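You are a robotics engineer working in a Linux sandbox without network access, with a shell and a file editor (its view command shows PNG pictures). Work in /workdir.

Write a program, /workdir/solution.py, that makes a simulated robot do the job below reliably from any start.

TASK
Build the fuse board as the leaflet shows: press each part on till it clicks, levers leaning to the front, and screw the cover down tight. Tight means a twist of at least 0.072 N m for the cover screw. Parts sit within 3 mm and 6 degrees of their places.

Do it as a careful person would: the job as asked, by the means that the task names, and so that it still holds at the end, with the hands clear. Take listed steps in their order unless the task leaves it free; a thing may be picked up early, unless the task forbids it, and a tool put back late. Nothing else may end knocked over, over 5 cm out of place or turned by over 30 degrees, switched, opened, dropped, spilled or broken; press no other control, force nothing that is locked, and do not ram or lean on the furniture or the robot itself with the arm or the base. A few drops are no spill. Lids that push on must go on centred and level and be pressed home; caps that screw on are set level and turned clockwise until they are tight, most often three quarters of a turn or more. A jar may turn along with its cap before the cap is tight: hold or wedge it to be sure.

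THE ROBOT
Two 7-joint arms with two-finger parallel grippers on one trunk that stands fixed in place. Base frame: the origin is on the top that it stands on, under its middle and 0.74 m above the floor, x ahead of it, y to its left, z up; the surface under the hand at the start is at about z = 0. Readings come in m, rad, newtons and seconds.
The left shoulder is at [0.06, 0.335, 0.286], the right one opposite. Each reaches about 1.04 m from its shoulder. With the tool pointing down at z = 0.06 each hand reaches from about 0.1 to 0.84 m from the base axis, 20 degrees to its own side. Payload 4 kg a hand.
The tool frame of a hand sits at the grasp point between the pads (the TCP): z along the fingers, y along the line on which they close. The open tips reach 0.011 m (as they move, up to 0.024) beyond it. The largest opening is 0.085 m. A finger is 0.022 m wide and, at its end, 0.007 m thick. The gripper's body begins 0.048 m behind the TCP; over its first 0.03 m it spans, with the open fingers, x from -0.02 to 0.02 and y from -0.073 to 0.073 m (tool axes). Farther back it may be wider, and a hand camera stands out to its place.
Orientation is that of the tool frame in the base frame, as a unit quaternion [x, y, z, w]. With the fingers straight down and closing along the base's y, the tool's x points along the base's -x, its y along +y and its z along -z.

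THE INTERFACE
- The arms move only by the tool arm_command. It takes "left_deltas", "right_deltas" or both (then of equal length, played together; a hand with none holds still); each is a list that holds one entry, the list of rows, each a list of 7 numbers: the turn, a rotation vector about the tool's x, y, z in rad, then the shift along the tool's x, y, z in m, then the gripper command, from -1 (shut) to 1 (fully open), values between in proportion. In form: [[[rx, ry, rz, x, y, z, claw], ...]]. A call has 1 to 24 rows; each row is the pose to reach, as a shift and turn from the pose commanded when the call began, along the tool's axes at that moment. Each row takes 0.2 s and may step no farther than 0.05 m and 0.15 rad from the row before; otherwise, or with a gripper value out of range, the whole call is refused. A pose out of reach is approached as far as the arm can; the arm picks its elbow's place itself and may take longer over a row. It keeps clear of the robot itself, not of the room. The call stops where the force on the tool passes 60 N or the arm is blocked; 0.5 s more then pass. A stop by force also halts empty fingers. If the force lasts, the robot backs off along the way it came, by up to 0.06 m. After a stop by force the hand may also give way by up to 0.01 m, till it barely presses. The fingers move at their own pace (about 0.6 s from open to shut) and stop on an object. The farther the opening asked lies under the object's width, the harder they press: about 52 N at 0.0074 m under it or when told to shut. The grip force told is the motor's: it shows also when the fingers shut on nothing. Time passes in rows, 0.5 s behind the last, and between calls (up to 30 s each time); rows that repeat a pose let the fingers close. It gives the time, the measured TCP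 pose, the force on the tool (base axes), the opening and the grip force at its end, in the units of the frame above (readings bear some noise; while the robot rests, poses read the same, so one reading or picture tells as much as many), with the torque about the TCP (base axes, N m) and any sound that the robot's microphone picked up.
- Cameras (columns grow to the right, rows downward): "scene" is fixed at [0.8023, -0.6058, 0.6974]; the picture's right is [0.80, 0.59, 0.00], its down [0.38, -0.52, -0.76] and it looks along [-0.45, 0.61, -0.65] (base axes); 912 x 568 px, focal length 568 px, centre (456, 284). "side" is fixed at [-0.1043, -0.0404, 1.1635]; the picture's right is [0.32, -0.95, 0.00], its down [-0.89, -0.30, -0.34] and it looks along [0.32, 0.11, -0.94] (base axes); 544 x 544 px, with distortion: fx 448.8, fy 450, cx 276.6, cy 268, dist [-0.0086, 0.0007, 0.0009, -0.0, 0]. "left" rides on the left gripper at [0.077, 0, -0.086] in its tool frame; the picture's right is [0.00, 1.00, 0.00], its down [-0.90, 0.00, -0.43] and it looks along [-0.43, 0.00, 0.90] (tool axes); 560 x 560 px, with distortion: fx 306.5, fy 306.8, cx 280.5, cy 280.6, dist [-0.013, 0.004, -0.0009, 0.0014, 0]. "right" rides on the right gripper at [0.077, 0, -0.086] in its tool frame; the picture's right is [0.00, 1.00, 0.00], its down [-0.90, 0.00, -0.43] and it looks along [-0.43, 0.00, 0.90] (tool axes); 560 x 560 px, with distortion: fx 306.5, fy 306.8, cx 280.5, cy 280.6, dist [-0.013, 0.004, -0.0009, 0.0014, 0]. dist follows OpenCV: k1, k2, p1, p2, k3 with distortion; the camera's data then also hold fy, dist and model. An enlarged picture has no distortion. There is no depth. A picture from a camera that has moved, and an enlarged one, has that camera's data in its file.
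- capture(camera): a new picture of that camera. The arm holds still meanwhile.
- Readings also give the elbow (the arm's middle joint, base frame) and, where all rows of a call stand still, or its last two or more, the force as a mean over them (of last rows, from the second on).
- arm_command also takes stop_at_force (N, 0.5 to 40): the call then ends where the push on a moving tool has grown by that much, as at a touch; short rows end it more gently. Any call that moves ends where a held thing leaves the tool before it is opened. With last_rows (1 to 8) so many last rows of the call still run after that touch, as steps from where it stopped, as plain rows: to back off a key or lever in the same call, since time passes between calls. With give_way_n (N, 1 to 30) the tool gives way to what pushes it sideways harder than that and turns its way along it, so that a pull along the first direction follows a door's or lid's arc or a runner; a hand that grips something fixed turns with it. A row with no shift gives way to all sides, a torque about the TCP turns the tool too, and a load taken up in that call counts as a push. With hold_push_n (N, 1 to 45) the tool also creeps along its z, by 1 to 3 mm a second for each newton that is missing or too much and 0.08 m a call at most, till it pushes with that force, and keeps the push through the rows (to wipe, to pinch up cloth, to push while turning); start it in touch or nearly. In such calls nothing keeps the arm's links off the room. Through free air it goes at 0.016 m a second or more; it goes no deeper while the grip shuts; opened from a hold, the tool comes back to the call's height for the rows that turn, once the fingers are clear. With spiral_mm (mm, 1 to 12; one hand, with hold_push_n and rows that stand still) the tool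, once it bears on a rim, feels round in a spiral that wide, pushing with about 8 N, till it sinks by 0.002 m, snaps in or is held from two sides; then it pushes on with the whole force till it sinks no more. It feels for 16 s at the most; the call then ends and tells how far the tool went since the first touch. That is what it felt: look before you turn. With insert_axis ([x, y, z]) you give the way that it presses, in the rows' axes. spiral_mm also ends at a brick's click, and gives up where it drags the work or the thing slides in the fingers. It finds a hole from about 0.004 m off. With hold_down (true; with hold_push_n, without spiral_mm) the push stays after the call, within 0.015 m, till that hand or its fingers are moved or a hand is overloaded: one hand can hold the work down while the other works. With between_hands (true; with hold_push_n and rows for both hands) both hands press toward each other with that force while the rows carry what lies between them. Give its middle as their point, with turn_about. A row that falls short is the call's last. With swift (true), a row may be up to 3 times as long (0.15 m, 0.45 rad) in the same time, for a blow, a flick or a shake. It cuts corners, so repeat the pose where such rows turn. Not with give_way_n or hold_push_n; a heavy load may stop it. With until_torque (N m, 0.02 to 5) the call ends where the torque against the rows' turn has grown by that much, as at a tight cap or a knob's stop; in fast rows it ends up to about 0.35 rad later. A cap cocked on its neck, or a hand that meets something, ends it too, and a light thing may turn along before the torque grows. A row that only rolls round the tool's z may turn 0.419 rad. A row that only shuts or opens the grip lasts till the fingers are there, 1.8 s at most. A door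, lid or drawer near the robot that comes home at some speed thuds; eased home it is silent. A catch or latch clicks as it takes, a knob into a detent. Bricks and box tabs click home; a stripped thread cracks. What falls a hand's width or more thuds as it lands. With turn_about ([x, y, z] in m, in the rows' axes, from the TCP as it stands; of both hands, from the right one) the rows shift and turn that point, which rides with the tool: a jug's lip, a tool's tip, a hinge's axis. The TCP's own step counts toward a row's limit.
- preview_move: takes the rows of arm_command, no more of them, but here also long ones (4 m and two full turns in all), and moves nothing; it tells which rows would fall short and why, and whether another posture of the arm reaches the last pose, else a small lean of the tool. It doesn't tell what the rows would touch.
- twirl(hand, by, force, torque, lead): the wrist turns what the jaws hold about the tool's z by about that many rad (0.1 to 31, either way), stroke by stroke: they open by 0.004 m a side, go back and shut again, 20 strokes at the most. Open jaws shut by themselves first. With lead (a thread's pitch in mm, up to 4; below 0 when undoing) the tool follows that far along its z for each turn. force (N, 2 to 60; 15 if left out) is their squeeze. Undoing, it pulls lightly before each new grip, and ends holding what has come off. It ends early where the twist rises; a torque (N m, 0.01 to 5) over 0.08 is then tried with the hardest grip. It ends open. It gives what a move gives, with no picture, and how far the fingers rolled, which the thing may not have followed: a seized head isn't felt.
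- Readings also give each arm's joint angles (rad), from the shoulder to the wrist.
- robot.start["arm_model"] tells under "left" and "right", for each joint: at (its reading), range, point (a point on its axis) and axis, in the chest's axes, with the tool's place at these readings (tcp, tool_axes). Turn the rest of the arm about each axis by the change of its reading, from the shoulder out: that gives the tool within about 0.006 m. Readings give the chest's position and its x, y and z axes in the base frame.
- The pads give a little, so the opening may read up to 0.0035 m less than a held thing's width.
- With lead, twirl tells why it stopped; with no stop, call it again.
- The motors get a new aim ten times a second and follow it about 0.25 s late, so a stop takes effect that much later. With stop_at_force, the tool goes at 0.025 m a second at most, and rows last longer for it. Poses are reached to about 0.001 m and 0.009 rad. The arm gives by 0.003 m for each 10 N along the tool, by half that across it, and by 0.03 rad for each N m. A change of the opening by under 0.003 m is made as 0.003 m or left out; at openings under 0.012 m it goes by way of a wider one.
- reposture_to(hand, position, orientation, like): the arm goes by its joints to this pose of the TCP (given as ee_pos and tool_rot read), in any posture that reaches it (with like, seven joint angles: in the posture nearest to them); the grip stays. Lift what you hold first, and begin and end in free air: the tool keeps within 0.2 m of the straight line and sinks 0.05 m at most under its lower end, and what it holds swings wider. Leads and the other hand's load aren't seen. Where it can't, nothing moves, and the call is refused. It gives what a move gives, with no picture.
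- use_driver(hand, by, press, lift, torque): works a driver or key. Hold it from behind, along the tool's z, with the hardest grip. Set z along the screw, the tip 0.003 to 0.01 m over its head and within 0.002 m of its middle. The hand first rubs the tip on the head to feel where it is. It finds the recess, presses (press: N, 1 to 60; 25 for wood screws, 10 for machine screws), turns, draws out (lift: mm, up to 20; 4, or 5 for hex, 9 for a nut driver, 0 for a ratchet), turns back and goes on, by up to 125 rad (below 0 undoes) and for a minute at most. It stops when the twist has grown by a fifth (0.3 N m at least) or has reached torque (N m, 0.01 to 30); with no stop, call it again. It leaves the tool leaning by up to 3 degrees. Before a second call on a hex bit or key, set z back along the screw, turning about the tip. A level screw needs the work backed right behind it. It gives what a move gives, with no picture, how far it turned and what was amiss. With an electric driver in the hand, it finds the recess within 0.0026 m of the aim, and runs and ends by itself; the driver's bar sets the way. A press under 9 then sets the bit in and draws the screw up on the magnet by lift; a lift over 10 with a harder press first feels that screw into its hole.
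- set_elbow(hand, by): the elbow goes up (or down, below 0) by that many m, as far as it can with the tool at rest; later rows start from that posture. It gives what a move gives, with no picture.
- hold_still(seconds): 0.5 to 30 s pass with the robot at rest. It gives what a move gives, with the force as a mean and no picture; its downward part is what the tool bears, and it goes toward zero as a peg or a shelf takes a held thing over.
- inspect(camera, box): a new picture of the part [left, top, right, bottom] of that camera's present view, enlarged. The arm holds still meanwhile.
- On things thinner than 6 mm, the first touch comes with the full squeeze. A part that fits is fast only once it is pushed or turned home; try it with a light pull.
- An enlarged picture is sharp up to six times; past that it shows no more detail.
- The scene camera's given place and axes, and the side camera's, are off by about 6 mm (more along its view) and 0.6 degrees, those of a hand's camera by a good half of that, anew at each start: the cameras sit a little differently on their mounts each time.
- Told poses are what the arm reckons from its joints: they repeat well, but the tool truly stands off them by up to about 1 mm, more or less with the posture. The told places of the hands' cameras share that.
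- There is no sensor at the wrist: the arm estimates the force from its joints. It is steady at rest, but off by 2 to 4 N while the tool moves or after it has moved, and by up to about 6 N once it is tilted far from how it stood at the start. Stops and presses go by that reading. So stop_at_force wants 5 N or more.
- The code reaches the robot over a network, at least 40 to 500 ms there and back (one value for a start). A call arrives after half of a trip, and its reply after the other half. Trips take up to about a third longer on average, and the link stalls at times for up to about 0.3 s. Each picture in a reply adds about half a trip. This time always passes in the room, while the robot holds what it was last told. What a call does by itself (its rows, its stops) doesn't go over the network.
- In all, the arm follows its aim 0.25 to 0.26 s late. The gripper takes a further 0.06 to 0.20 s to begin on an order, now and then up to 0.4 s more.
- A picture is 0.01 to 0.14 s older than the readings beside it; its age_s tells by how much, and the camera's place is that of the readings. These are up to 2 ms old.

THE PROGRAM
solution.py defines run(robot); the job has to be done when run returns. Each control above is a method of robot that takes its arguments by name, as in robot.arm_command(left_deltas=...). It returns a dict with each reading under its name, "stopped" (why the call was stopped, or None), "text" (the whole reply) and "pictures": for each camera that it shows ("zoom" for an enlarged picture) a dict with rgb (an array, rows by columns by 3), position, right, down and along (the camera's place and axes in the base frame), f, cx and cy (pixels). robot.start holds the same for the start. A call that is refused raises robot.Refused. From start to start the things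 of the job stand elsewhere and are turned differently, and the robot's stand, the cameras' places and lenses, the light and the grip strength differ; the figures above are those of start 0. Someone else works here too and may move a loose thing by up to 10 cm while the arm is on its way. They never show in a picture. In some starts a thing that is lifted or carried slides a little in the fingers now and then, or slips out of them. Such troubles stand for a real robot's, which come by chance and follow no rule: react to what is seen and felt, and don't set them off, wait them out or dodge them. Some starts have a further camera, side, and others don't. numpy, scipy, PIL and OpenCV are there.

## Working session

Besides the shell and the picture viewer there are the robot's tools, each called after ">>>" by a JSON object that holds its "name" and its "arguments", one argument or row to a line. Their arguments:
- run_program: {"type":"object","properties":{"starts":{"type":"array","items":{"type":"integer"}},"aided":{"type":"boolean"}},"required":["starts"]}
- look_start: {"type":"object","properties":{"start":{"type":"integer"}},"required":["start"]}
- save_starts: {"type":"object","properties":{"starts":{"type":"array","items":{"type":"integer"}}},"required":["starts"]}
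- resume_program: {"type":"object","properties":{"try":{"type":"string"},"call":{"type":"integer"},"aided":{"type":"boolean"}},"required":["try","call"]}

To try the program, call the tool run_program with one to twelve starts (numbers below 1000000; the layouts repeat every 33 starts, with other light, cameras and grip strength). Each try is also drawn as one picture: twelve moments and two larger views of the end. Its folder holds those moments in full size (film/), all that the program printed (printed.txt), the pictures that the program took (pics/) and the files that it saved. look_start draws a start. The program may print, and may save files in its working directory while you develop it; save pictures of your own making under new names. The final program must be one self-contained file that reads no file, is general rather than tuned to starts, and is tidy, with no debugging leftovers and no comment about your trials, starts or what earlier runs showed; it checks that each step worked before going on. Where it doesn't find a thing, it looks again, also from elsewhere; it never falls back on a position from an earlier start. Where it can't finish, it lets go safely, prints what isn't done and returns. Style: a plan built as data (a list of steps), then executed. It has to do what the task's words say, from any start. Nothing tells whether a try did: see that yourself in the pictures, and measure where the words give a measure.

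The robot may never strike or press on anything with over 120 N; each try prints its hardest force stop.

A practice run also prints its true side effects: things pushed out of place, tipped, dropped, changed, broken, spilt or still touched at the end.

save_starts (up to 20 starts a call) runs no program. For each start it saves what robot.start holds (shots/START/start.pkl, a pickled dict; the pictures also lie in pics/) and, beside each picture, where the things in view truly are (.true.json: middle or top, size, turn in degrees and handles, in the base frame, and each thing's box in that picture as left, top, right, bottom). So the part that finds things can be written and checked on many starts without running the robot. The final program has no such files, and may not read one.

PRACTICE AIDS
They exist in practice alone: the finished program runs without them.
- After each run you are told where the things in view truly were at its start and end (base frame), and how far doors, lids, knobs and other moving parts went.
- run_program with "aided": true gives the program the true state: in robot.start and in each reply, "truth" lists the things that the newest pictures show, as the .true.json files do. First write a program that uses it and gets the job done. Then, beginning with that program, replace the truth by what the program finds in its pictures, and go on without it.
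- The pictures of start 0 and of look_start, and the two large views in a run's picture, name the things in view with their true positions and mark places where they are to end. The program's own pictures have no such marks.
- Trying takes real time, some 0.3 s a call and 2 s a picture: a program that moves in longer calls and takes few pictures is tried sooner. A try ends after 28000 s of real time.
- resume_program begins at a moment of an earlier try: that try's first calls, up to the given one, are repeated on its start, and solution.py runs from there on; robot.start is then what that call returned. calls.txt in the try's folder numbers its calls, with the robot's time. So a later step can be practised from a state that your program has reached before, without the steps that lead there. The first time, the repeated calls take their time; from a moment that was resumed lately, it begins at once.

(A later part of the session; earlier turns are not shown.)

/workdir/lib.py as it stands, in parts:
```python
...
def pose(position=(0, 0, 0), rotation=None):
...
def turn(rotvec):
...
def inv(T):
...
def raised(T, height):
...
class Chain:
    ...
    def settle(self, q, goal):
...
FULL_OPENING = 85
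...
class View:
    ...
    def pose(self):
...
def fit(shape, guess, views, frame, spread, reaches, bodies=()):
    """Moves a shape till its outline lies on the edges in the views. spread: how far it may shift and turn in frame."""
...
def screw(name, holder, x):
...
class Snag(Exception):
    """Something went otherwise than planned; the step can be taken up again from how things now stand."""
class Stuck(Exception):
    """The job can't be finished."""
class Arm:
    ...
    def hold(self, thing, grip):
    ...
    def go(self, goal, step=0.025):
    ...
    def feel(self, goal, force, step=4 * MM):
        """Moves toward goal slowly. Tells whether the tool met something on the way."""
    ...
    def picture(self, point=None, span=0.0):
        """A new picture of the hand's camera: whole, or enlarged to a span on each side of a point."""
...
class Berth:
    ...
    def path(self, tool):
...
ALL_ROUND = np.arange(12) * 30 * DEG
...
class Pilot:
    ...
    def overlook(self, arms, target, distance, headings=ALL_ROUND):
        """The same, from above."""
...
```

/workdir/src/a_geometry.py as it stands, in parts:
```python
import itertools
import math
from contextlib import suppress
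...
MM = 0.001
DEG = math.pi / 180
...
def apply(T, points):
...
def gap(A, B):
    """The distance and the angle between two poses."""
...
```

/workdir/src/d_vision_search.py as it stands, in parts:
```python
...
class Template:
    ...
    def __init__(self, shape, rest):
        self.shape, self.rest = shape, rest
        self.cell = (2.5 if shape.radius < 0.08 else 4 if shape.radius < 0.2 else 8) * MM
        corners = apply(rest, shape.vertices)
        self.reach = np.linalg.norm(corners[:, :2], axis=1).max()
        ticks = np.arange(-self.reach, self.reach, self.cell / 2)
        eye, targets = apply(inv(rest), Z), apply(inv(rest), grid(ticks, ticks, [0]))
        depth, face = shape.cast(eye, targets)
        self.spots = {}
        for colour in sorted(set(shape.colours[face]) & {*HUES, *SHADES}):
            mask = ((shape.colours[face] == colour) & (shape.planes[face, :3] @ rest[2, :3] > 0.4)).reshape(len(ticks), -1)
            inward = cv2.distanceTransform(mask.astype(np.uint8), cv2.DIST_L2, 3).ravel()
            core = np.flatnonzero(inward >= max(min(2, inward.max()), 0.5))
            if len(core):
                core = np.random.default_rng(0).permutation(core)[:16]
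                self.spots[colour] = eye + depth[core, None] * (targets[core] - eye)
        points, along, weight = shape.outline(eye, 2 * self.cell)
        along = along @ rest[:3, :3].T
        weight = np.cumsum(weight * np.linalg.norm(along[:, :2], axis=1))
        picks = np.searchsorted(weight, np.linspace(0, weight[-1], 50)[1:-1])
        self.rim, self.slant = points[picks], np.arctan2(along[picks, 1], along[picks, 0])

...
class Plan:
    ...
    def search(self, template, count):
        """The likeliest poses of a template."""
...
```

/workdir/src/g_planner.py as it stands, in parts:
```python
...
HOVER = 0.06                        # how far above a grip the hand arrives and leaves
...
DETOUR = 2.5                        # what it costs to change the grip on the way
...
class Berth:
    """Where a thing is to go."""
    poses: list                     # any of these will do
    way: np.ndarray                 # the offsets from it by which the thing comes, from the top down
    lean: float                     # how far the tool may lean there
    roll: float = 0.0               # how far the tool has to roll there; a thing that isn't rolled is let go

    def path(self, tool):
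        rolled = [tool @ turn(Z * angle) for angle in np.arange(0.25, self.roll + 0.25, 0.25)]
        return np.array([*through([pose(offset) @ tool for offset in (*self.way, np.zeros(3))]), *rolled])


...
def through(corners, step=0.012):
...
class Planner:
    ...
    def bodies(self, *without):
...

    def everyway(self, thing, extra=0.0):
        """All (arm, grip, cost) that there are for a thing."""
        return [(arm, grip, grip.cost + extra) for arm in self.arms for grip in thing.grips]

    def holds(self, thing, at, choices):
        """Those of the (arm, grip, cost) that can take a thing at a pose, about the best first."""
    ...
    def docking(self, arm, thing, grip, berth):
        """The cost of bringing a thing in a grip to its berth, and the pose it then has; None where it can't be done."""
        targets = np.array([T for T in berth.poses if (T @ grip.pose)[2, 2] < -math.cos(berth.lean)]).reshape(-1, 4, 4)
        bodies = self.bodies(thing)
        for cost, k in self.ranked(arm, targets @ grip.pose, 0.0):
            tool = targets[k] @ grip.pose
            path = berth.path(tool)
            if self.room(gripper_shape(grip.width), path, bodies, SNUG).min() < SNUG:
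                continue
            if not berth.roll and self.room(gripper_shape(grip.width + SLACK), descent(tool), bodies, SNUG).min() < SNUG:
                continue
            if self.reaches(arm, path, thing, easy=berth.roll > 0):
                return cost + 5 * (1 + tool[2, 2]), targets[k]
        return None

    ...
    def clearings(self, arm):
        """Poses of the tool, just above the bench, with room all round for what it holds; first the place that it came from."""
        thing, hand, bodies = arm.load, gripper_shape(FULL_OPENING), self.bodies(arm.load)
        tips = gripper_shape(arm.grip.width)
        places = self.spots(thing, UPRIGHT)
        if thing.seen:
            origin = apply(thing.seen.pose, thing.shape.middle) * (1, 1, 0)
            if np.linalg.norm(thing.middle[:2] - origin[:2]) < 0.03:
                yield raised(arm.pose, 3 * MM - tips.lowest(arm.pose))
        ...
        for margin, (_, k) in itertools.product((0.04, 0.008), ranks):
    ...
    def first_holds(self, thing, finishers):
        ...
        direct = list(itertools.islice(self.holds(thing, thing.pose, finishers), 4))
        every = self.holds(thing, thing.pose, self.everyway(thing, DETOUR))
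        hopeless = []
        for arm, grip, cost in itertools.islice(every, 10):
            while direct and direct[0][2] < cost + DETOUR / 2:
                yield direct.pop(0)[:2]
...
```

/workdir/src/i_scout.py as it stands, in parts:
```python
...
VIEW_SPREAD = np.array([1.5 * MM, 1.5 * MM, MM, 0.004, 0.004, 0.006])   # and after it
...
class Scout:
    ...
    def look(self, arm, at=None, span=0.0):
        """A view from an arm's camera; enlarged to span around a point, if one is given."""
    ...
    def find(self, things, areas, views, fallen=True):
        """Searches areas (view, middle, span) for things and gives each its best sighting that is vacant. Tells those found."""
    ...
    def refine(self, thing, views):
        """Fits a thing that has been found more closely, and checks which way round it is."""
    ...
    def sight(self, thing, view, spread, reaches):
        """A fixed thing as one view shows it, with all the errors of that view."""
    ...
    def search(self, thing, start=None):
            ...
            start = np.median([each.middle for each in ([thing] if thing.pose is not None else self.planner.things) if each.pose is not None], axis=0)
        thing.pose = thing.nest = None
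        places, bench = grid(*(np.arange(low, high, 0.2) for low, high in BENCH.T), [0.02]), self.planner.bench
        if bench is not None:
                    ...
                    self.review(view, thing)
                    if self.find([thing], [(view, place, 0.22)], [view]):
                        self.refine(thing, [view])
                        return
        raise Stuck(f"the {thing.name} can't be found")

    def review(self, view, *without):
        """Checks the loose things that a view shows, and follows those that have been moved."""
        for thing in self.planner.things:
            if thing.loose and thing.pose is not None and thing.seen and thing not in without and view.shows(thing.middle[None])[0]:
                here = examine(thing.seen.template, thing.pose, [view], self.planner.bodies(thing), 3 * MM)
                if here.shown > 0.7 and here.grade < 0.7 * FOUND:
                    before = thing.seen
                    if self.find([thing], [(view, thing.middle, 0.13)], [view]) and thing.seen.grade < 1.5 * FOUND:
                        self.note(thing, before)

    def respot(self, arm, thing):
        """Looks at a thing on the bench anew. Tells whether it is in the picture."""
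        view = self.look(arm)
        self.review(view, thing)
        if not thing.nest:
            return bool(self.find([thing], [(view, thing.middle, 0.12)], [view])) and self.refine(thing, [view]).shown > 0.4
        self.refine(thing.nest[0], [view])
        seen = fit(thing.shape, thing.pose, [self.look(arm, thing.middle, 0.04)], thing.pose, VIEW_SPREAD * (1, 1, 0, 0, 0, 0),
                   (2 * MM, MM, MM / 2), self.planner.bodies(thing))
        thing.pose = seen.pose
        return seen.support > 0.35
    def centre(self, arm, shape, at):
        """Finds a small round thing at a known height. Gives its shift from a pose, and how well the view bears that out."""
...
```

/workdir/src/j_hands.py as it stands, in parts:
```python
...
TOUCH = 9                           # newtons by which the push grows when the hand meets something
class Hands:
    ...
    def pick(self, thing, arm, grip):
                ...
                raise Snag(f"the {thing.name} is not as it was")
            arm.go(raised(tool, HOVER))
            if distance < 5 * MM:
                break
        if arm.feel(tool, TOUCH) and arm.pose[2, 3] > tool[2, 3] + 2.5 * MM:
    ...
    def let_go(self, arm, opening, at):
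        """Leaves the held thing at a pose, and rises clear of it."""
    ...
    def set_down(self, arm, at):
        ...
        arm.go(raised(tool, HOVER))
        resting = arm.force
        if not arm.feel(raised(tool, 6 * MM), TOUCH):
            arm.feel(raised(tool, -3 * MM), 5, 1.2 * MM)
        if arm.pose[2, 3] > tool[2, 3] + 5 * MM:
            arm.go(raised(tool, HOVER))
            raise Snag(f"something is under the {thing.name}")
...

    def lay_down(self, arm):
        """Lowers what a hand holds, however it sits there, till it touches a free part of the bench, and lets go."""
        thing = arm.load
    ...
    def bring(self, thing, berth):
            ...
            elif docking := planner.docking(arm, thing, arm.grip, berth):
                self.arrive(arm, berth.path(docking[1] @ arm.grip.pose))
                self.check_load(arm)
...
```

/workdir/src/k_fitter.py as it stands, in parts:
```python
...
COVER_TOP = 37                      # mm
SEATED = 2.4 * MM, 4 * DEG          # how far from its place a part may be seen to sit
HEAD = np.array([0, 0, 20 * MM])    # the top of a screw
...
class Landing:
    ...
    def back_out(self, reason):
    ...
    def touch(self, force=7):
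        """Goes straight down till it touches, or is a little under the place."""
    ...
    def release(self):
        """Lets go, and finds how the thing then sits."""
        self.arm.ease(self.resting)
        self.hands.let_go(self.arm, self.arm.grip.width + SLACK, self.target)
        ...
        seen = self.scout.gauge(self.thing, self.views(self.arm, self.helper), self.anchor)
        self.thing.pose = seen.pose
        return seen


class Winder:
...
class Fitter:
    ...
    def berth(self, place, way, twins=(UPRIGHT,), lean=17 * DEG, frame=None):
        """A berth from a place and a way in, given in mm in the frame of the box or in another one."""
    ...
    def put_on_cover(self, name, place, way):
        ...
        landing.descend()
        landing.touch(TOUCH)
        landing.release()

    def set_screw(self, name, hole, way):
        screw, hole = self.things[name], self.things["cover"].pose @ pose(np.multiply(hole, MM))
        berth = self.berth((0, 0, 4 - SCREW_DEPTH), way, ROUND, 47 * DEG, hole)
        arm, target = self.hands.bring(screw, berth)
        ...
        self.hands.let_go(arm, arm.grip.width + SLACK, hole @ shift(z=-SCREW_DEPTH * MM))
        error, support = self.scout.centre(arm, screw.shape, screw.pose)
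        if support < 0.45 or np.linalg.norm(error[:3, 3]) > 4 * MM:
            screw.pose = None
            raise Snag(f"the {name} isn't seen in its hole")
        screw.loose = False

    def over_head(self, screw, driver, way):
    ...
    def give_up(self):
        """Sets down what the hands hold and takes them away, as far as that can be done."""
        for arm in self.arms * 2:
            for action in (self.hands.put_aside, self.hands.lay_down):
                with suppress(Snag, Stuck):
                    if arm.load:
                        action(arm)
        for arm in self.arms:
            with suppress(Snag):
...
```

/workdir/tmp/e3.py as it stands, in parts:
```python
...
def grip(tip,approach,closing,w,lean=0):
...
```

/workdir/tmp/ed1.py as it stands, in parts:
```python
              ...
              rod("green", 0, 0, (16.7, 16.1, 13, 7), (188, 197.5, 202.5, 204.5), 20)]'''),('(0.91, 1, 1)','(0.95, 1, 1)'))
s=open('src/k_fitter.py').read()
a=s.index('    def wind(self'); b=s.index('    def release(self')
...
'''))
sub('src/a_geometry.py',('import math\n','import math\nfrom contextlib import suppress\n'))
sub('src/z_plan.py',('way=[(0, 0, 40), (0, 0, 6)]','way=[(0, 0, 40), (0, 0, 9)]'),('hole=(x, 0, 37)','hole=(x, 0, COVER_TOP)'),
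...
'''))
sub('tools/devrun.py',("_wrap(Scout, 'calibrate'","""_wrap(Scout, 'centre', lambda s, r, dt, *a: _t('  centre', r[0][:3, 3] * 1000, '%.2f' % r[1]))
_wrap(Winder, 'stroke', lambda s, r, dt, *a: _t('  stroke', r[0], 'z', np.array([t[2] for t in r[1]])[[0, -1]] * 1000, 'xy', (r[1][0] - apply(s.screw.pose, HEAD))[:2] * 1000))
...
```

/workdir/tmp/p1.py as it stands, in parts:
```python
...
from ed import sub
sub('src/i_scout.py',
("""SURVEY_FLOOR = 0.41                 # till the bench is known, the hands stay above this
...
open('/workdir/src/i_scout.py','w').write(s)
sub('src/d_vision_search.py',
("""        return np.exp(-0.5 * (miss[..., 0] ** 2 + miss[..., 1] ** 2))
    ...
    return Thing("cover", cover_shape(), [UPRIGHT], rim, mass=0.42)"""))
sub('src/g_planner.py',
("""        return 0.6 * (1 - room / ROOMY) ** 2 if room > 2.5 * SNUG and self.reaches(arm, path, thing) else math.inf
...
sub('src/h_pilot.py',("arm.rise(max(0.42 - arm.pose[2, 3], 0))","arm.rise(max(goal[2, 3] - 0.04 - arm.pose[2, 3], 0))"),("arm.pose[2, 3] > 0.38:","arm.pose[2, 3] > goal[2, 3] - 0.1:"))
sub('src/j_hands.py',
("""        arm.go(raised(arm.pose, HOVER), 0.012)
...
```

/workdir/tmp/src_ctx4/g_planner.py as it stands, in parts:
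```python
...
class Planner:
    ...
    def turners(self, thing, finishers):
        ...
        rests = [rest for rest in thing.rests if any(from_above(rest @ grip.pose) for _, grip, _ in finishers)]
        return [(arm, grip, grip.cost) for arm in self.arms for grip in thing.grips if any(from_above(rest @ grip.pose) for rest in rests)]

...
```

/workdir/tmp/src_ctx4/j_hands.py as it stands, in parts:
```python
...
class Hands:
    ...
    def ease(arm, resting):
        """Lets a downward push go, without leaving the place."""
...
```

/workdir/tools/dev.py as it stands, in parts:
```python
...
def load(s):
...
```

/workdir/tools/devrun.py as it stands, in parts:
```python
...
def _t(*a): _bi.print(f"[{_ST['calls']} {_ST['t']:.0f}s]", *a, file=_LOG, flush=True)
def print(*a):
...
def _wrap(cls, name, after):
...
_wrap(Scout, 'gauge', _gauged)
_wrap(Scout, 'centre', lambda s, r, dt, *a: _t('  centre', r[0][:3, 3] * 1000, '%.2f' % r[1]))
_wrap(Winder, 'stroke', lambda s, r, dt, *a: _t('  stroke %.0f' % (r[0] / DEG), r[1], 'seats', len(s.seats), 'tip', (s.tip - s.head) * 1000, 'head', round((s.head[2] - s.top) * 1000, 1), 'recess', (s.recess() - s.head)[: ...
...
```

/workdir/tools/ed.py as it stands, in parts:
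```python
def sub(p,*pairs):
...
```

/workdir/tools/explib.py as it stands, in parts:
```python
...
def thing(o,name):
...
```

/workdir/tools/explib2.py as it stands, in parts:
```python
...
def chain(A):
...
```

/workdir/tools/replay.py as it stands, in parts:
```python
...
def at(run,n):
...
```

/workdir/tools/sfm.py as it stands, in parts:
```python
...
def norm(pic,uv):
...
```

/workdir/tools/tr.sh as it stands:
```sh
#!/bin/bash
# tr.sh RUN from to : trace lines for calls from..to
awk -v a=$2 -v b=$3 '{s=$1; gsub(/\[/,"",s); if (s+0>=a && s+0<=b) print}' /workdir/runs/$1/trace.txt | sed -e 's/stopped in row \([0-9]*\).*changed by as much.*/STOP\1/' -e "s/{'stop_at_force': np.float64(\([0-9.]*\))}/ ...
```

```bash
cd /workdir && grep -H "can't be found" runs/0*/trace.txt | cut -c1-150; grep -H "left the tool" runs/0*/trace.txt | grep -v "##" | cut -c1-110; python tools/summ.py 043 | cut -c1-900
```

```text
runs/022_start13/trace.txt:[141 369s] ## STUCK the blue breaker can't be found
runs/043_start1/trace.txt:[152 356s] ## STUCK the green bar can't be found
runs/027_start0/trace.txt:[250 569s]   r mv 2  [ 493.7 -140.7   85.2] F [ 0.3  1.9 -4.6] op 0.0 g 37.0 stopped
runs/042_start0/trace.txt:[211 428s]   r mv 16  [ 428.8 -226.8  204.5] F [ 1.1 -2.7 -1.2] op 0.0 g 41.4 q [-0.
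runs/042_start1/trace.txt:[216 410s]   r mv 5  [ 372.  -275.9  133.2] F [ 0.4 -1.2  0.2] op 0.0 g 43.8 stopped
043_start1 0@152:STUCK the green bar can't be found | cpu 57 wall 414 mem 320
043_start4 2@107:the fingers shut to 0 mm at the blue bar | 2@114:the blue bar is not as it was | 2@121:the blue bar is not as it was | 5@391:seat 0.73 [-0.9 -0. 0.1] [-0.1 0.3 0.2] T [-0.4 -0.8 0. ] | 13@769:seat 0.77 [0.1 0.9 0.2] [ 0.7 -0. 0. ] T [0.6 0.3 0. ] | 16@1013:wound 74 max 0.32 | 17@1185:wound 75 max 0.41 | END 2215s | cpu 309 wall 2601 mem 358
043_start6 2@106:the blue bar is not as it was | 2@112:the blue bar is not as it was | 2@125:no route for the right arm | 12@662:seat 0.79 [ 0.1 -0.3 0.4] [-0.9 0.3 -0.3] T [ 0.1 -0.3 -0. ] | 13@699:seat 0.84 [ 0.5 0.8 -1.3] [ 0.1 -0. -0.5] T [0.1 0.5 0. ] | 16@926:wound 77 max 0.45 | 17@1099:wound 75 max 0.52 | END 2049s | cpu 244 wall 2462 mem 320
043_start10 4@271:seat 0.78 [-1.3 -0.3 -0.6] [0.3 1.5 0.1] T [ 0.1 -0.3 -0.2] | 12@662:seat 0.76 [ 0.1 -0.3 0.7] [-1.2 0.1 -0. ] T [ 0.1 -0.3 -0. ] | 16@921:wound 76 max 0.56 | 17@1093:wound 74 max 0.32 | END 1921s | cpu 253 wall 2334 mem 321
043_start13 12@643:seat 0.79 [ 0. -0.6 0.2] [-1.3 0.2 -0.2] T [-0.1 0.3 -0. ] | 13@680:seat 0.72 [ 0.1 -0.7 -1.3] [ 0.3 -0.1 -0.2] T [0.1 0.1 0. ] | 16@904:wound 77 max 0.56 | 17@1068:wound 74 max 0.63 | END 2010s | cpu 189 wall 2327 mem 320
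043_start14 3@219:seat 0.78 [-0.9 0.1 0.1] [0.1 0.2 0.2] T [-0.8 -0.4 0. ] | 5@320:seat 0.72 [-1. 0. 0.3] [0.1 0.4 0.1] T [-0.8 -0.3 0. ] | 12@670:seat 0.82 [ 0. -0.3 0.9] [-0.5 -0.3 -0.2] T [ 0.2 -0.2 -0. ] | 13@711:seat 0.79 [ 0.4 -0.4 -1.4] [ 0.2 -0.1 0.3] T [-0.8 0.7 0. ] | 16@943:wound 75 max 0.67 | 17@1104:wound 77 max 0.39 | END 1976s | cpu 264 wall 2428 mem 319
043_start16 5@281:seat 0.83 [-0.9 0. 0.1] [ 0.1 -0.1 0.1] T [-1.4 -0.7 0. ] | 14@698:the left screw is not as it was | 16@892:the screwdriver has slid off the left screw | 16@917:the screwdriver has slid off the left screw | 16@1023:the screwdriver doesn't get into a good grip | 16@1255:wound 68 max 0.50 | 17@1436:wound 76 max 0.34 | END 2274s | cpu 241 wall 2681 mem 335
043_start22 1@101:seat 0.73 [-0.1 0.3 0.2] [ 1. -0.1 0.3] T [0.4 0.5 0.1] | 12@634:seat 0.74 [-0. -0.5 0.6] [-1.2 -0.2 0.1] T [ 0.2 -0.5 -0. ] | 13@643:the right arm was stopped: stopped in row 5 (right hand): the arm was blocked; the commanded pose is now the measured one | 13@646:the right arm was stopped: stopped in row 6 (right hand): the arm was blocked; the commanded pose is now the measured one | 13@649:the right arm was stopped: stopped in row 6 (right hand): the arm was blocked; the commanded pose is now the measured one | 13@652:the right arm was stopped: stopped in row 6 (right hand): the arm was blocked; the commanded pose is now the measured one | 13@655:the right arm was stopped: stopped in row 5 (right hand): the arm was blocked; the commanded pose is now the measured one | 13@658:the right arm was stopped: stopped in row 5 (right hand): the arm was blocked; the commanded 
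```

```bash
cd /workdir && for r in runs/04[23]*; do echo -n "$(basename $r): "; grep -h "  centre" $r/trace.txt | sed 's/.*centre//; s/  */ /g' | tr '\n' ';'; echo; done; W=200 tools/tr.sh 043_start16 692 704; W=200 tools/tr.sh 043_start16 868 893
```

```text
042_start0:  [-0.3 0.1 0. ] 0.92; [-0.3 -1.6 -0. ] 0.79; [ 0.8 -2.2 -0. ] 0.89; [-0.1 -0.4 0. ] 0.71;
042_start1: 
042_start16:  [-0.1 0.4 0. ] 0.90; [ 0.1 -0. 0. ] 0.74; [-0.5 0.5 0. ] 0.96; [0.2 0.1 0. ] 0.78;
042_start2:  [-1.3 0.4 0. ] 0.94; [-0.3 0.3 0. ] 0.65; [-0.9 0.4 0. ] 0.95; [-0.3 0.1 -0. ] 0.64;
043_start1: 
043_start10:  [ 1.2 -0.1 0. ] 0.92; [0.4 2. 0. ] 0.62; [0.7 2. 0. ] 0.89; [0.9 0.7 0. ] 0.61;
043_start13:  [ 1.2 -1.1 0. ] 0.90; [-0.5 -1.7 0. ] 0.64; [-0.2 -1.3 0. ] 0.79; [ 1.7 -0.5 0. ] 0.89;
043_start14:  [0.4 0.2 0. ] 0.98; [ 1.1 -0.3 0. ] 0.75; [ 0.4 -0.3 0. ] 0.89; [-0.4 1.6 0. ] 0.52;
043_start16:  [0. 0.7 0. ] 0.83; [0.5 0.4 0. ] 0.76; [-0.1 0.5 0. ] 0.96; [1.4 0.9 0. ] 0.81;
043_start22: 
043_start4:  [-0.5 -0.6 0. ] 0.95; [-0.3 -1. 0. ] 0.62; [ 0.4 -2.7 0. ] 0.89; [-0.5 -0.2 0. ] 0.69;
043_start6:  [ 0.3 -0.9 0. ] 0.93; [-0.7 0.6 0. ] 0.73; [ 0.5 -0.8 0. ] 0.89; [0.7 0.6 0. ] 0.70;
[692 1027s] look left 165
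[693 1027s] look right 166
[693 1027s] ## seat 0.85 [0.4 0.3 -0.5] [0.1 0. 0.1] anch None [-0.8 1.1 -0.2] true [0.6 -0.8 0. ]
[693 1027s] ## STEP 14 set the left screw in its hole
[694 1038s] r mv 11 [611.6 -421.1 510.8] F [0.6 -1.1 0.8] op 85.3 g 0.0 q [0.1 0.2 0.4 1.1 -0.2 1.3 0.1]
[695 1039s] r mv 2 [622.8 -447.5 535.6] F [0.3 0.4 1.6] op 85.3 g 0.0
[696 1041s] l mv 7 [795.2 74.3 105.9] F [-0.7 -0.6 0.2] op 21.6 g 0.1 q [0.3 1.2 -0.1 0.5 0.1 1.2 -0.1]
[696 1041s] approach 0.4s ('left', 9, 0.09, 15)
[697 1041s] look left 167
[698 1041s] look left 168
[698 1041s] ## the left screw is not as it was
[699 1042s] l mv 2 [795. 74.5 106. ] F [-0.4 -0.4 0.1] op 21.6 g 0.1
[700 1043s] r mv 2 [622.7 -447.3 535.7] F [0.5 0.5 1.5] op 85.3 g 0.0
[701 1051s] l mv 4 [836.4 75.3 106.1] F [-1.3 -1.2 2.7] op 21.6 g 0.1
[701 1051s] approach 0.3s ('left', 9, 0.36, 30)
[702 1051s] look left 169
[703 1051s] look left 170
[704 1052s] l mv 1 [835.5 75.9 105.6] F [-1.5 -0.9 2.7] op 21.6 g 0.2
[868 1343s] l mv 1 [677.6 -18.9 253.8] F [0.4 -0.1 0.3] op 33.2 g 50.5
[869 1344s] l mv 1 [677.4 -20. 254.8] F [0.7 0. 1. ] op 33.2 g 50.3
[870 1346s] l mv 7 {'hold_push_n': 12} [679.3 -20.6 250.8] F [-2.5 0.2 11.1] op 33.2 g 50.4 Tz 0.18 q [0.9 1.2 1.8 0.8 -1.5 1.7 -2.2]
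[870 1346s] landed [1.9 -1.8 -0.7]
[871 1347s] l mv 4 {'hold_push_n': 12} [683.9 -19.4 251.4] F [-1.7 1.1 9.1] op 33.2 g 50.6 Tz -0.07
[872 1349s] l mv 4 {'hold_push_n': 12} [686. -19.1 251.9] F [-0.9 1.1 11.2] op 33.2 g 50.1 Tz 0.26 left hand out of reach, approached as far as the arm can: row 4 (row 4: joint 4 at its end (1 is at t
[873 1349s] l mv 4 {'hold_push_n': 12} [686.2 -18.2 252. ] F [0.4 0.8 11.2] op 33.2 g 49.6 Tz 0.27 left hand out of reach, approached as far as the arm can: row 1 (row 1: joint 4 at its end (1 is at t
[874 1350s] l mv 4 {'hold_push_n': 12} [685.7 -18.7 251.8] F [-1.1 0.7 10.1] op 33.2 g 49.6 Tz 0.13 left hand out of reach, approached as far as the arm can: row 1 (row 1: joint 4 at its end (1 is at 
[875 1351s] l mv 4 {'hold_push_n': 12} [685.1 -18.9 251.8] F [-1.2 0.1 11.2] op 33.2 g 49.6 Tz 0.09 left hand out of reach, approached as far as the arm can: row 1 (row 1: joint 4 at its end (1 is at 
[876 1352s] l mv 4 {'hold_push_n': 12} [684.8 -18.4 251.7] F [0.8 -0.5 11.8] op 33.2 g 48.6 Tz 0.11 left hand out of reach, approached as far as the arm can: row 1 (row 1: joint 4 at its end (1 is at 
[877 1352s] l mv 4 {'hold_push_n': 12} [683.9 -19.4 251.5] F [1. -0.9 12.1] op 33.2 g 49.5 Tz 0.13 left hand out of reach, approached as far as the arm can: row 1 (row 1: joint 4 at its end (1 is at t
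[878 1353s] l mv 4 {'hold_push_n': 12} [683.6 -19.2 251.2] F [0.3 -1.2 13.4] op 33.2 g 49.5 Tz 0.14 left hand out of reach, approached as far as the arm can: row 1 (row 1: joint 4 at its end (1 is at 
[879 1354s] l mv 4 {'hold_push_n': 12} [683.2 -19.1 251.2] F [0.6 -1.3 12.5] op 33.2 g 49.5 Tz 0.02 left hand out of reach, approached as far as the arm can: row 1 (row 1: joint 4 at its end (1 is at 
[879 1354s] stroke 270 False seats 18 tip [-0.5 -0.7 -1.3] head 7.1 recess [0.8 -0.5]
[880 1355s] l mv 1 [683.4 -19.4 251.2] F [0.5 -2.3 11.9] op 33.2 g 49.7
[881 1356s] l mv 2 [678.7 -18.2 252.3] F [1.5 -0.5 0.9] op 33.2 g 49.7
[882 1357s] l mv 1 [678.2 -17.5 256.3] F [0.6 -0.5 0.9] op 33.2 g 49.2
[883 1361s] l mv 17 [666. -23.6 253.7] F [-0.9 0.5 0.7] op 33.2 g 49.6 q [1. 1.3 1.9 0.8 -1.5 1.7 -3.1] left hand out of reach, approached as far as the arm can: row 15 (row 15: joint 7 at its end (1 
[884 1361s] l mv 17 [665.9 -23.7 253.9] F [-1.1 0.5 0.7] op 33.2 g 50.0 q [1. 1.3 1.9 0.8 -1.5 1.7 -3.1] left hand out of reach, approached as far as the arm can: row 1 (row 1: joint 7 at its end (1 i
[885 1363s] l mv 7 [677.8 -19.6 255.6] F [-0.3 0. 0.2] op 33.2 g 49.6 q [0.9 1.2 1.8 0.8 -1.6 1.8 -2.2]
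[886 1364s] l mv 1 [677.8 -19.6 254.1] F [0. -0.3 0.2] op 33.2 g 49.7
[887 1365s] l mv 1 [677.3 -18.7 253.5] F [-0.2 -0.5 -0.5] op 33.2 g 49.5
[888 1366s] l mv 1 [677.4 -18.3 254.9] F [0. -0.5 -0.4] op 33.2 g 48.9
[889 1368s] l mv 7 {'hold_push_n': 12} [679. -20. 251.7] F [-2.1 -0.2 11.2] op 33.2 g 49.2 Tz 0.03 q [0.9 1.2 1.8 0.8 -1.6 1.8 -2.2]
[889 1368s] landed [1.5 -1.9 0.1]
[890 1369s] l mv 4 {'hold_push_n': 12} [683.3 -19. 252.2] F [-3.8 0.5 10.7] op 33.2 g 49.6 Tz 0.19
[891 1370s] l mv 4 {'hold_push_n': 12} [687.3 -16.9 252.8] F [-1. 1.9 12.6] op 32.7 g 48.5 Tz 0.04 left hand out of reach, approached as far as the arm can: row 4 (row 4: joint 4 at its end (1 is at t
[892 1371s] l mv 3 [687. -17. 252.7] F [-1.1 2.5 12.5] op 32.7 g 48.7 left hand out of reach, approached as far as the arm can: row 1 (row 1: joint 4 at its end (1 is at the shoulder); short by 0.011 
[892 1371s] ## the screwdriver has slid off the left screw
[893 1372s] l mv 2 [686.9 -17.2 252.7] F [-1.1 2.4 12.4] op 32.7 g 48.8
```

```bash
cd /workdir && W=330 tools/tr.sh 043_start16 740 1256 | grep -E "##|stroke|helper|approach|out of reach|mv 7 \{'hold|gauge" | sed -e 's/F \[[^]]*\] op [0-9.]* g [0-9.]*//' -e 's/hand out of reach, approached as far as the arm can/OOR/' -e 's/(1 is at the shoulder)//' -e 's/; the commanded.*//' | cut -c1-200 | awk '/OOR/{n++; if(n>2) next} !/OOR/{n=0} {print}' | head -90
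```

```text
[791 1230s] approach 0.3s ('right', 26, 0.0, 4)
[820 1297s] helper ('right', array([0.3, -0.4, -0.9]))
[823 1297s] gauge 0.86 [3. -2.5 31.3] [-0.5 -0.7 0.4] anch [-0.6 1.2 0.1] [-0.5 0.9 -0.2] true [3.8 -4.8 29.5]
[832 1304s] gauge 0.88 [0.7 -1.3 7.6] [-0.7 -0.2 0. ] anch [0.7 -0. -0.2] [-0.5 0.9 -0.2] true [1.8 -4.8 6.5]
[840 1309s] gauge 0.87 [0.1 -0.7 9.4] [-0.1 0.2 0.3] anch [1. 0.3 -0.2] [-0.5 0.8 -0.2] true [1.8 -4.8 8.5]
[847 1313s] gauge 0.88 [1. -1. 10.1] [-0.3 -0.3 0.3] anch [0.7 0.9 -0.1] [-0.5 0.9 -0.2] true [1.8 -4.8 9.5]
[852 1324s] l mv 7 {'hold_push_n': 12} [680.4 -19.7 252.3]  Tz 0.20 q [0.6 0.9 0.4 0.7 -0.3 1.3 -2.5]
[854 1327s] l mv 4 {'hold_push_n': 12} [686.4 -19.3 252.9]  Tz 0.22 left OOR: row 4 (row 4: joint 4 at its end ; short by 0.001 m and 0.087 rad)
[855 1328s] l mv 4 {'hold_push_n': 12} [686.1 -19.1 252.9]  Tz 0.09 left OOR: row 1 (row 1: joint 4 at its end ; short by 0.001 m and 0.122 rad)
[861 1332s] stroke 270 False seats 9 tip [0.3 -0.5 0.1] head 7.1 recess [0.8 -1. ]
[864 1339s] l mv 17 [670.5 -24.2 252.9]  q [1. 1.2 1.8 0.8 -1.4 1.7 -3.1] left OOR: row 14 (row 14: joint 7 at its end ; short by 0.0 m and 0.052 rad)
[865 1340s] l mv 17 [669.9 -25. 252.9]  q [1. 1.2 1.9 0.8 -1.5 1.7 -3.1] left OOR: row 1 (row 1: joint 7 at its end ; short by 0.001 m and 0.14 rad)
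[870 1346s] l mv 7 {'hold_push_n': 12} [679.3 -20.6 250.8]  Tz 0.18 q [0.9 1.2 1.8 0.8 -1.5 1.7 -2.2]
[872 1349s] l mv 4 {'hold_push_n': 12} [686. -19.1 251.9]  Tz 0.26 left OOR: row 4 (row 4: joint 4 at its end ; short by 0.001 m and 0.052 rad)
[873 1349s] l mv 4 {'hold_push_n': 12} [686.2 -18.2 252. ]  Tz 0.27 left OOR: row 1 (row 1: joint 4 at its end ; short by 0.001 m and 0.105 rad)
[879 1354s] stroke 270 False seats 18 tip [-0.5 -0.7 -1.3] head 7.1 recess [0.8 -0.5]
[883 1361s] l mv 17 [666. -23.6 253.7]  q [1. 1.3 1.9 0.8 -1.5 1.7 -3.1] left OOR: row 15 (row 15: joint 7 at its end ; short by 0.001 m and 0.07 rad)
[884 1361s] l mv 17 [665.9 -23.7 253.9]  q [1. 1.3 1.9 0.8 -1.5 1.7 -3.1] left OOR: row 1 (row 1: joint 7 at its end ; short by 0.001 m and 0.14 rad)
[889 1368s] l mv 7 {'hold_push_n': 12} [679. -20. 251.7]  Tz 0.03 q [0.9 1.2 1.8 0.8 -1.6 1.8 -2.2]
[891 1370s] l mv 4 {'hold_push_n': 12} [687.3 -16.9 252.8]  Tz 0.04 left OOR: row 4 (row 4: joint 4 at its end ; short by 0.001 m and 0.052 rad)
[892 1371s] l mv 3 [687. -17. 252.7]  left OOR: row 1 (row 1: joint 4 at its end ; short by 0.011 m and 0.0 rad)
[892 1371s] ## the screwdriver has slid off the left screw
[901 1386s] helper ('right', array([0.4, -0.6, -0.7]))
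[904 1386s] gauge 0.86 [1.1 1.1 27.4] [0.1 -0.8 -0.2] anch [0.6 0.3 -0.1] [0.8 0.5 -0.5] true [2.5 -2.3 26.4]
[910 1390s] gauge 0.85 [-0.3 -0.3 9. ] [-0.2 -0.1 0.3] anch [0.5 0.2 -0.2] [0.6 0. -0.2] true [1.5 -3.3 8.4]
[914 1402s] l mv 7 {'hold_push_n': 12} [693.9 -5.1 253. ]  Tz 0.15 q [0.8 1.2 1.7 0.6 -1.5 1.8 -2.5]
[916 1404s] l mv 4 {'hold_push_n': 12} [698.6 0.7 252.5]  Tz 0.13 left OOR: row 3 (row 3: joint 4 at its end ; short by 0.0 m and 0.035 rad)
[917 1405s] l mv 2 [698.9 0.9 252.4]  left OOR: row 1 (row 1: joint 4 at its end ; short by 0.015 m and 0.0 rad)
[917 1405s] ## the screwdriver has slid off the left screw
[949 1470s] approach 0.3s ('left', 26, 0.0, 4)
[964 1490s] approach 0.2s ('left', 26, 0.0, 4)
[979 1510s] approach 0.2s ('left', 26, 0.0, 4)
[994 1530s] approach 0.2s ('left', 26, 0.0, 4)
[1009 1551s] approach 0.2s ('left', 26, 0.0, 4)
[1023 1570s] ## the screwdriver doesn't get into a good grip
[1029 1585s] approach 0.2s ('right', 26, 0.0, 4)
[1080 1678s] approach 0.2s ('left', 26, 0.0, 4)
[1105 1723s] helper ('left', array([-0.1, 0.7, -0.7]))
[1108 1723s] gauge 0.81 [-4.9 2.5 31.9] [1.3 2.6 0.3] anch [0.4 0.6 -0.2] [0.7 -0.1 -0.2] true [1.8 -0.8 28.5]
[1115 1728s] gauge 0.80 [-0.3 -0.2 9.1] [0.2 0. 0.1] anch [0.7 -0.6 -0.2] [0.7 0.4 0.1] true [2.8 -1.8 5.5]
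[1119 1742s] r mv 7 {'hold_push_n': 12} [684.8 -27.3 251.1]  Tz -0.22 q [0.3 1. -0.8 0.5 0.7 1.6 2.2]
[1128 1754s] stroke 270 False seats 9 tip [0.5 -0.3 -0.3] head 7.1 recess [0. -0.]
[1135 1768s] r mv 7 {'hold_push_n': 12} [683.8 -27.1 250.2]  Tz -0.12 q [0.3 1. -0.7 0.5 0.6 1.6 2.2]
[1144 1780s] stroke 270 False seats 18 tip [0.6 -0.9 -1. ] head 7.1 recess [-0.1 -0.1]
[1154 1795s] r mv 7 {'hold_push_n': 12} [683.6 -27.6 249.5]  Tz -0.19 q [0.3 1. -0.6 0.5 0.5 1.6 2.3]
[1163 1808s] stroke 270 False seats 27 tip [0.3 -0.6 -1.7] head 7.1 recess [-0.2 -0.2]
[1173 1824s] r mv 7 {'hold_push_n': 12} [683.4 -27.3 248.8]  Tz -0.24 q [0.3 1. -0.5 0.6 0.4 1.5 2.3]
[1182 1836s] stroke 270 False seats 36 tip [0.6 -0.8 -2.1] head 7.1 recess [-0.2 -0.2]
[1191 1851s] r mv 7 {'hold_push_n': 12} [683.2 -27.3 248.4]  Tz -0.26 q [0.3 1. -0.5 0.6 0.4 1.5 2.3]
[1200 1863s] stroke 270 False seats 45 tip [0.4 -1. -2.7] head 7.1 recess [-0.2 -0.2]
[1210 1879s] r mv 7 {'hold_push_n': 12} [683.9 -28. 247.7]  Tz -0.16 q [0.3 1. -0.5 0.5 0.3 1.5 2.3]
[1219 1892s] stroke 270 False seats 54 tip [0.2 -0.9 -3. ] head 6.6 recess [-0.3 -0.3]
[1229 1907s] r mv 7 {'hold_push_n': 12} [685.3 -27.3 247.3]  Tz -0.21 q [0.3 1. -0.4 0.5 0.3 1.6 2.3]
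[1238 1920s] stroke 270 False seats 63 tip [0.6 -1.2 -3. ] head 6.1 recess [-0.3 -0.3]
[1248 1935s] r mv 7 {'hold_push_n': 12} [684.1 -27.5 247.2]  Tz -0.12 q [0.3 1. -0.4 0.5 0.3 1.5 2.3]
[1254 1943s] stroke 150 True seats 68 tip [1.1 0.9 -2.7] head 5.6 recess [-0.4 -0.2]
[1255 1944s] ## wound 68 max 0.50
[1256 1945s] ## STEP 17 tighten the right screw
```

```bash
cd /workdir && W=100 tools/tr.sh 043_start16 844 847 | grep look; W=100 tools/tr.sh 043_start16 908 910 | grep look;  W=100 tools/tr.sh 043_start16 1113 1115 | grep look; cat > tmp/d5.py <<'E'
import sys; sys.path.insert(0,'/workdir/tools')
from replay import *
for n in map(int,sys.argv[1:]):
    f,a,v,T=at('043_start16',n); a=next(x for x in f.arms if x.load); g=a.grip.pose
    print(n,a.side,'grip',g[:3,3]*1000,g[:3,2],'q',a.q)
    P=[raised(a.pose@inv(g)@turn(-Z*x)@g,-0.01) for x in np.arange(0,4.8,0.1)]
    q=a.q;Q=[]
    for T_ in P: q=a.chain.settle(q,T_);Q.append(q)
    print(np.array(Q)[::4,3], np.array(Q)[::4,2])
E
grep -n "joint 4 at its end" runs/04[23]*/trace.txt | grep -v start16 | head -3 | cut -c1-200
```

```text
[845 1313s] look left 205
[846 1313s] look left 206
[847 1313s] look right 207
[908 1390s] look left 213
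[909 1390s] look left 214
[910 1390s] look right 215
[1113 1728s] look right 258
[1114 1728s] look right 259
[1115 1728s] look left 260
```

```bash
cd /workdir && python tmp/d5.py 207 215 260; sed -n '/^\[854 /p;/^\[855 /p' runs/043_start16/trace.txt | cut -c1-400
```

```text
207 left grip [  9.58  -0.23 172.34] [-0.17 -0.   -0.99] q [ 0.64  0.89  0.38  0.67 -0.27  1.38 -2.5 ]
[   0.7     0.54    0.21   -0.11    0.21  -39.34 -118.72 -110.09 -122.58 -139.38 -108.1  -106.86] [  0.38   0.28   0.22   0.3    0.52  -8.07  -0.75 -37.72 -62.82 -37.14 -74.54 -75.69]
215 left grip [  9.42  -0.2  171.92] [-0.15 -0.   -0.99] q [ 0.74  1.16  1.67  0.54 -1.54  1.79 -2.53]
[  0.58   0.46   0.02   0.68  -3.31   5.05 -47.73 -43.37 -38.8  -30.54  -3.71   6.08] [  1.67   1.63   1.54   1.65  -2.88 -13.84 -76.05 -56.06 -63.61 -72.8   -6.86   9.22]
260 right grip [ -1.95  -0.35 169.23] [ 0.06 -0.01 -1.  ] q [ 0.28  1.03 -0.81  0.47  0.67  1.63  2.25]
[0.51 0.57 0.64 0.7  0.75 0.79 0.8  0.79 0.75 0.7  0.64 0.57] [-0.81 -0.77 -0.73 -0.67 -0.6  -0.52 -0.44 -0.35 -0.27 -0.19 -0.12 -0.06]
[854 1327s]   l mv 4 {'hold_push_n': 12} [686.4 -19.3 252.9] F [-3.1  0.3 10.9] op 33.2 g 50.4 Tz 0.22 left hand out of reach, approached as far as the arm can: row 4 (row 4: joint 4 at its end (1 is at the shoulder); short by 0.001 m and 0.087 rad)
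[855 1328s]   l mv 4 {'hold_push_n': 12} [686.1 -19.1 252.9] F [-2.7 -0.6 10.8] op 33.2 g 50.6 Tz 0.09 left hand out of reach, approached as far as the arm can: row 1 (row 1: joint 4 at its end (1 is at the shoulder); short by 0.001 m and 0.122 rad)
```

```bash
cd /workdir && cat > tmp/p2.py <<'E'
import sys; sys.path.insert(0,'/workdir/tools')
from ed import sub
sub('src/g_planner.py',
("""    roll: float = 0.0               # how far the tool has to roll there; a thing that isn't rolled is let go

    def path(self, tool):
        rolled = [tool @ turn(Z * angle) for angle in np.arange(0.25, self.roll + 0.25, 0.25)]
        return np.array([*through([pose(offset) @ tool for offset in (*self.way, np.zeros(3))]), *rolled])
""","""    roll: float = 0.0               # how far the thing has to be turned there; one that isn't turned is let go

    def path(self, at, grip):
        \"\"\"The tool's poses as it brings the thing to one of the berth's.\"\"\"
        rolled = [at @ turn(-Z * angle) @ grip.pose for angle in np.arange(0.25, self.roll + 0.25, 0.25)]
        return np.array([*through([pose(offset) @ at @ grip.pose for offset in (*self.way, np.zeros(3))]), *rolled])
"""),
("""            tool = targets[k] @ grip.pose
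            path = berth.path(tool)
""","""            tool, path = targets[k] @ grip.pose, berth.path(targets[k], grip)
"""),
("""        every = self.holds(thing, thing.pose, self.everyway(thing, DETOUR))
        hopeless = []
        for arm, grip, cost in itertools.islice(every, 10):
""","""        every = (self.holds(thing, thing.pose, [(arm, grip, grip.cost + DETOUR) for grip in thing.grips]) for arm in self.arms)
        hopeless = []
        for arm, grip, cost in heapq.merge(*(itertools.islice(holds, 6) for holds in every), key=lambda hold: hold[2]):
"""),
("""    def everyway(self, thing, extra=0.0):
""","""    def everyway(self, thing):
"""),("[(arm, grip, grip.cost + extra) for arm","[(arm, grip, grip.cost) for arm"))
sub('src/a_geometry.py',("import itertools\n","import heapq\nimport itertools\n"))
sub('src/j_hands.py',("berth.path(docking[1] @ arm.grip.pose)","berth.path(docking[1], arm.grip)"),
("""            arm.go(raised(tool, HOVER))
            raise Snag(f"the fingers shut""","""            arm.go(raised(tool, HOVER))
            self.scout.search(thing)
            raise Snag(f"the fingers shut"""),
("""    def lay_down(self, arm):
""","""    def sink(self, arm, tool):
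        \"\"\"Goes down toward a pose till what the hand holds touches something, and leaves it there.\"\"\"
        resting = arm.force
        arm.feel(tool, 6)
        arm.ease(resting)
        self.let_go(arm, FULL_OPENING, arm.load.pose)

    def lay_down(self, arm):
"""),
("""                resting = arm.force
                arm.feel(tool, 6)
                arm.ease(resting)
                return self.let_go(arm, FULL_OPENING, thing.pose)
""","""                return self.sink(arm, tool)
"""))
sub('src/i_scout.py',
("""        thing.pose = thing.nest = None
        places,""","""        nest, thing.pose, thing.nest = thing.nest, None, None
        places,"""),
("""                    if self.find([thing], [(view, place, 0.22)], [view]):
                        self.refine(thing, [view])
                        return
        raise Stuck(f"the {thing.name} can't be found")
""","""                    if self.find([thing], [(view, place, 0.22)], [view]):
                        self.refine(thing, [view])
                        return
        if not (nest and self.stands(thing, nest[0].pose @ nest[1])):
            raise Stuck(f"the {thing.name} can't be found")
        thing.nest = nest

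    def stands(self, thing, at, arm=None):
        \"\"\"Whether a small thing is seen to stand at a pose: by an arm from where that is, or else from other sides.\"\"\"
        idle = [each for each in self.planner.arms if not each.load]
        others = (self.pilot.overlook(idle, apply(at, thing.shape.middle), 0.22, headings) for headings in ALL_ROUND.reshape(3, -1))
        thing.pose = at
        for error, support in (self.centre(arm, thing.shape, at) for arm in itertools.chain([arm], others) if arm):
            if support > 0.45 and np.linalg.norm(error[:3, 3]) < 4 * MM:
                return True
        thing.pose = None
        return False
"""),
("""        \"\"\"Looks at a thing on the bench anew. Tells whether it is in the picture.\"\"\"
""","""        \"\"\"Looks anew at a thing on the bench, or at one that stands on another. Tells whether it is in the picture.\"\"\"
"""),
("""        if not thing.nest:
            return bool(""","""        if thing.seen:
            return bool("""),
("""        self.refine(thing.nest[0], [view])
        seen = fit(thing.shape, thing.pose, [self.look(arm, thing.middle, 0.04)], thing.pose, VIEW_SPREAD * (1, 1, 0, 0, 0, 0),
                   (2 * MM, MM, MM / 2), self.planner.bodies(thing))
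""","""        if thing.nest:
            self.refine(thing.nest[0], [view])
            view = self.look(arm, thing.middle, 0.04)
        seen = self.sight(thing, view, VIEW_SPREAD * (1, 1, 0, 0, 0, 0), (2 * MM, MM, MM / 2))
"""))
sub('src/k_fitter.py',
("""        error, support = self.scout.centre(arm, screw.shape, screw.pose)
        if support < 0.45 or np.linalg.norm(error[:3, 3]) > 4 * MM:
            screw.pose = None
            raise Snag(f"the {name} isn't seen in its hole")
        screw.loose = False
""","""        if not self.scout.stands(screw, screw.pose, arm):
            raise Snag(f"the {name} isn't seen in its hole")
        screw.loose, screw.seen = False, None
"""),
("""        landing.touch(TOUCH)
        landing.release()
""","""        landing.touch(TOUCH)
        landing.arm.ease(landing.resting)
        if landing.height > SEATED[0]:
            landing.back_out("rests on something")
        landing.release()
"""),
("""        \"\"\"Lets go, and finds how the thing then sits.\"\"\"
""","""        \"\"\"Lets go, and checks how the thing then sits.\"\"\"
"""),
("""        self.thing.pose = seen.pose
        return seen
""","""        self.thing.pose = seen.pose
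        if np.any(np.greater(gap(seen.pose, self.target), SEATED)):
            raise Snag(f"the {self.thing.name} doesn't sit in its place")
"""),
("SEATED = 2.4 * MM, 4 * DEG ","SEATED = 3 * MM, 5 * DEG   "),
("""        for arm in self.arms * 2:
            for action in (self.hands.put_aside, self.hands.lay_down):
                with suppress(Snag, Stuck):
                    if arm.load:
                        action(arm)
""","""        for action in (self.hands.put_aside, self.hands.lay_down, lambda arm: self.hands.sink(arm, raised(arm.pose, -arm.pose[2, 3]))):
            for arm in self.arms:
                with suppress(Snag, Stuck):
                    if arm.load:
                        action(arm)
"""))
sub('src/d_vision_search.py',("self.cell = (2.5 if shape.radius < 0.08","self.cell = (1 if shape.radius < 0.02 else 2.5 if shape.radius < 0.08"))
sub('tools/devrun.py',("_wrap(Scout, 'centre',","_wrap(Scout, 'sight', lambda s, r, dt, t, v, sp, *a: sp[2] == 0 and _t('  sight', t.name, '%.2f' % r.support))\n_wrap(Scout, 'centre',"))
E
python tmp/p2.py; grep -h "## seat" runs/04[23]*/trace.txt | sed 's/.*seat//; s/anch.*//' | tr -d '[]' | awk '{d=sqrt($2*$2+$3*$3+$4*$4); a=sqrt($5*$5+$6*$6+$7*$7); print d,a,$1}' | sort -g | tail -3;  grep -h "## seat" runs/04[23]*/trace.txt | sed 's/.*seat//; s/anch.*//' | tr -d '[]' | awk '{d=sqrt($2*$2+$3*$3+$4*$4); a=sqrt($5*$5+$6*$6+$7*$7); print a,d,$1}' | sort -g | tail -3; for r in runs/04[23]*; do grep -A60 "STEP 13" $r/trace.txt | grep -A2 "saf\|stop_at_force" | grep -B1 -A1 "changed by" | tail -3 | cut -c1-140| head -2; done; grep -n "STEP 1[345]" runs/043_start4/trace.txt
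```

```text
1.60624 0.509902 0.84
1.87883 1.11803 0.60
1.9 0.905539 0.81
1.22066 0.781025 0.74
1.33041 0.632456 0.79
1.53297 1.46287 0.78
--
[699 1282s]   l mv 7 {'stop_at_force': 9} [305.  184.8 103.2] F [-1.7 -0.9 -2.9] op 55.7 g 51.8 stopped in row 7 (left hand): the force on t
--
[630 1043s]   l mv 7 {'stop_at_force': 9} [305.6 -15.3  99.4] F [-1.5  0.4 -1.5] op 55.7 g 68.4 stopped in row 7 (left hand): the force on t
--
[688 1166s]   l mv 7 {'stop_at_force': 9} [254.2 133.4  98.5] F [-1.4 -0.8 -4.8] op 55.5 g 53.1 stopped in row 7 (left hand): the force on t
--
[676 1228s]   l mv 7 {'stop_at_force': 9} [254.4 234.1 100. ] F [-1.5 -0.4 -4.8] op 55.6 g 64.2 stopped in row 7 (left hand): the force on t
--
[707 1224s]   l mv 6 {'stop_at_force': 9} [305.3 185.4  98.4] F [-1.5  0.8 -3.7] op 55.7 g 40.7 stopped in row 6 (left hand): the force on t
--
[765 1442s]   l mv 6 {'stop_at_force': 9} [305.9 184.7  97.5] F [ 0.2  0.8 -5.8] op 55.4 g 52.0 stopped in row 6 (left hand): the force on t
--
[695 1270s]   l mv 7 {'stop_at_force': 9} [305.9  84.8  97.9] F [ 0.1 -0.4 -3.5] op 55.7 g 44.2 stopped in row 7 (left hand): the force on t
977:[738 1393s] ## STEP 13 put on the cover
1021:[769 1445s] ## STEP 14 set the left screw in its hole
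1044:[788 1490s] ## STEP 15 set the right screw in its hole
```

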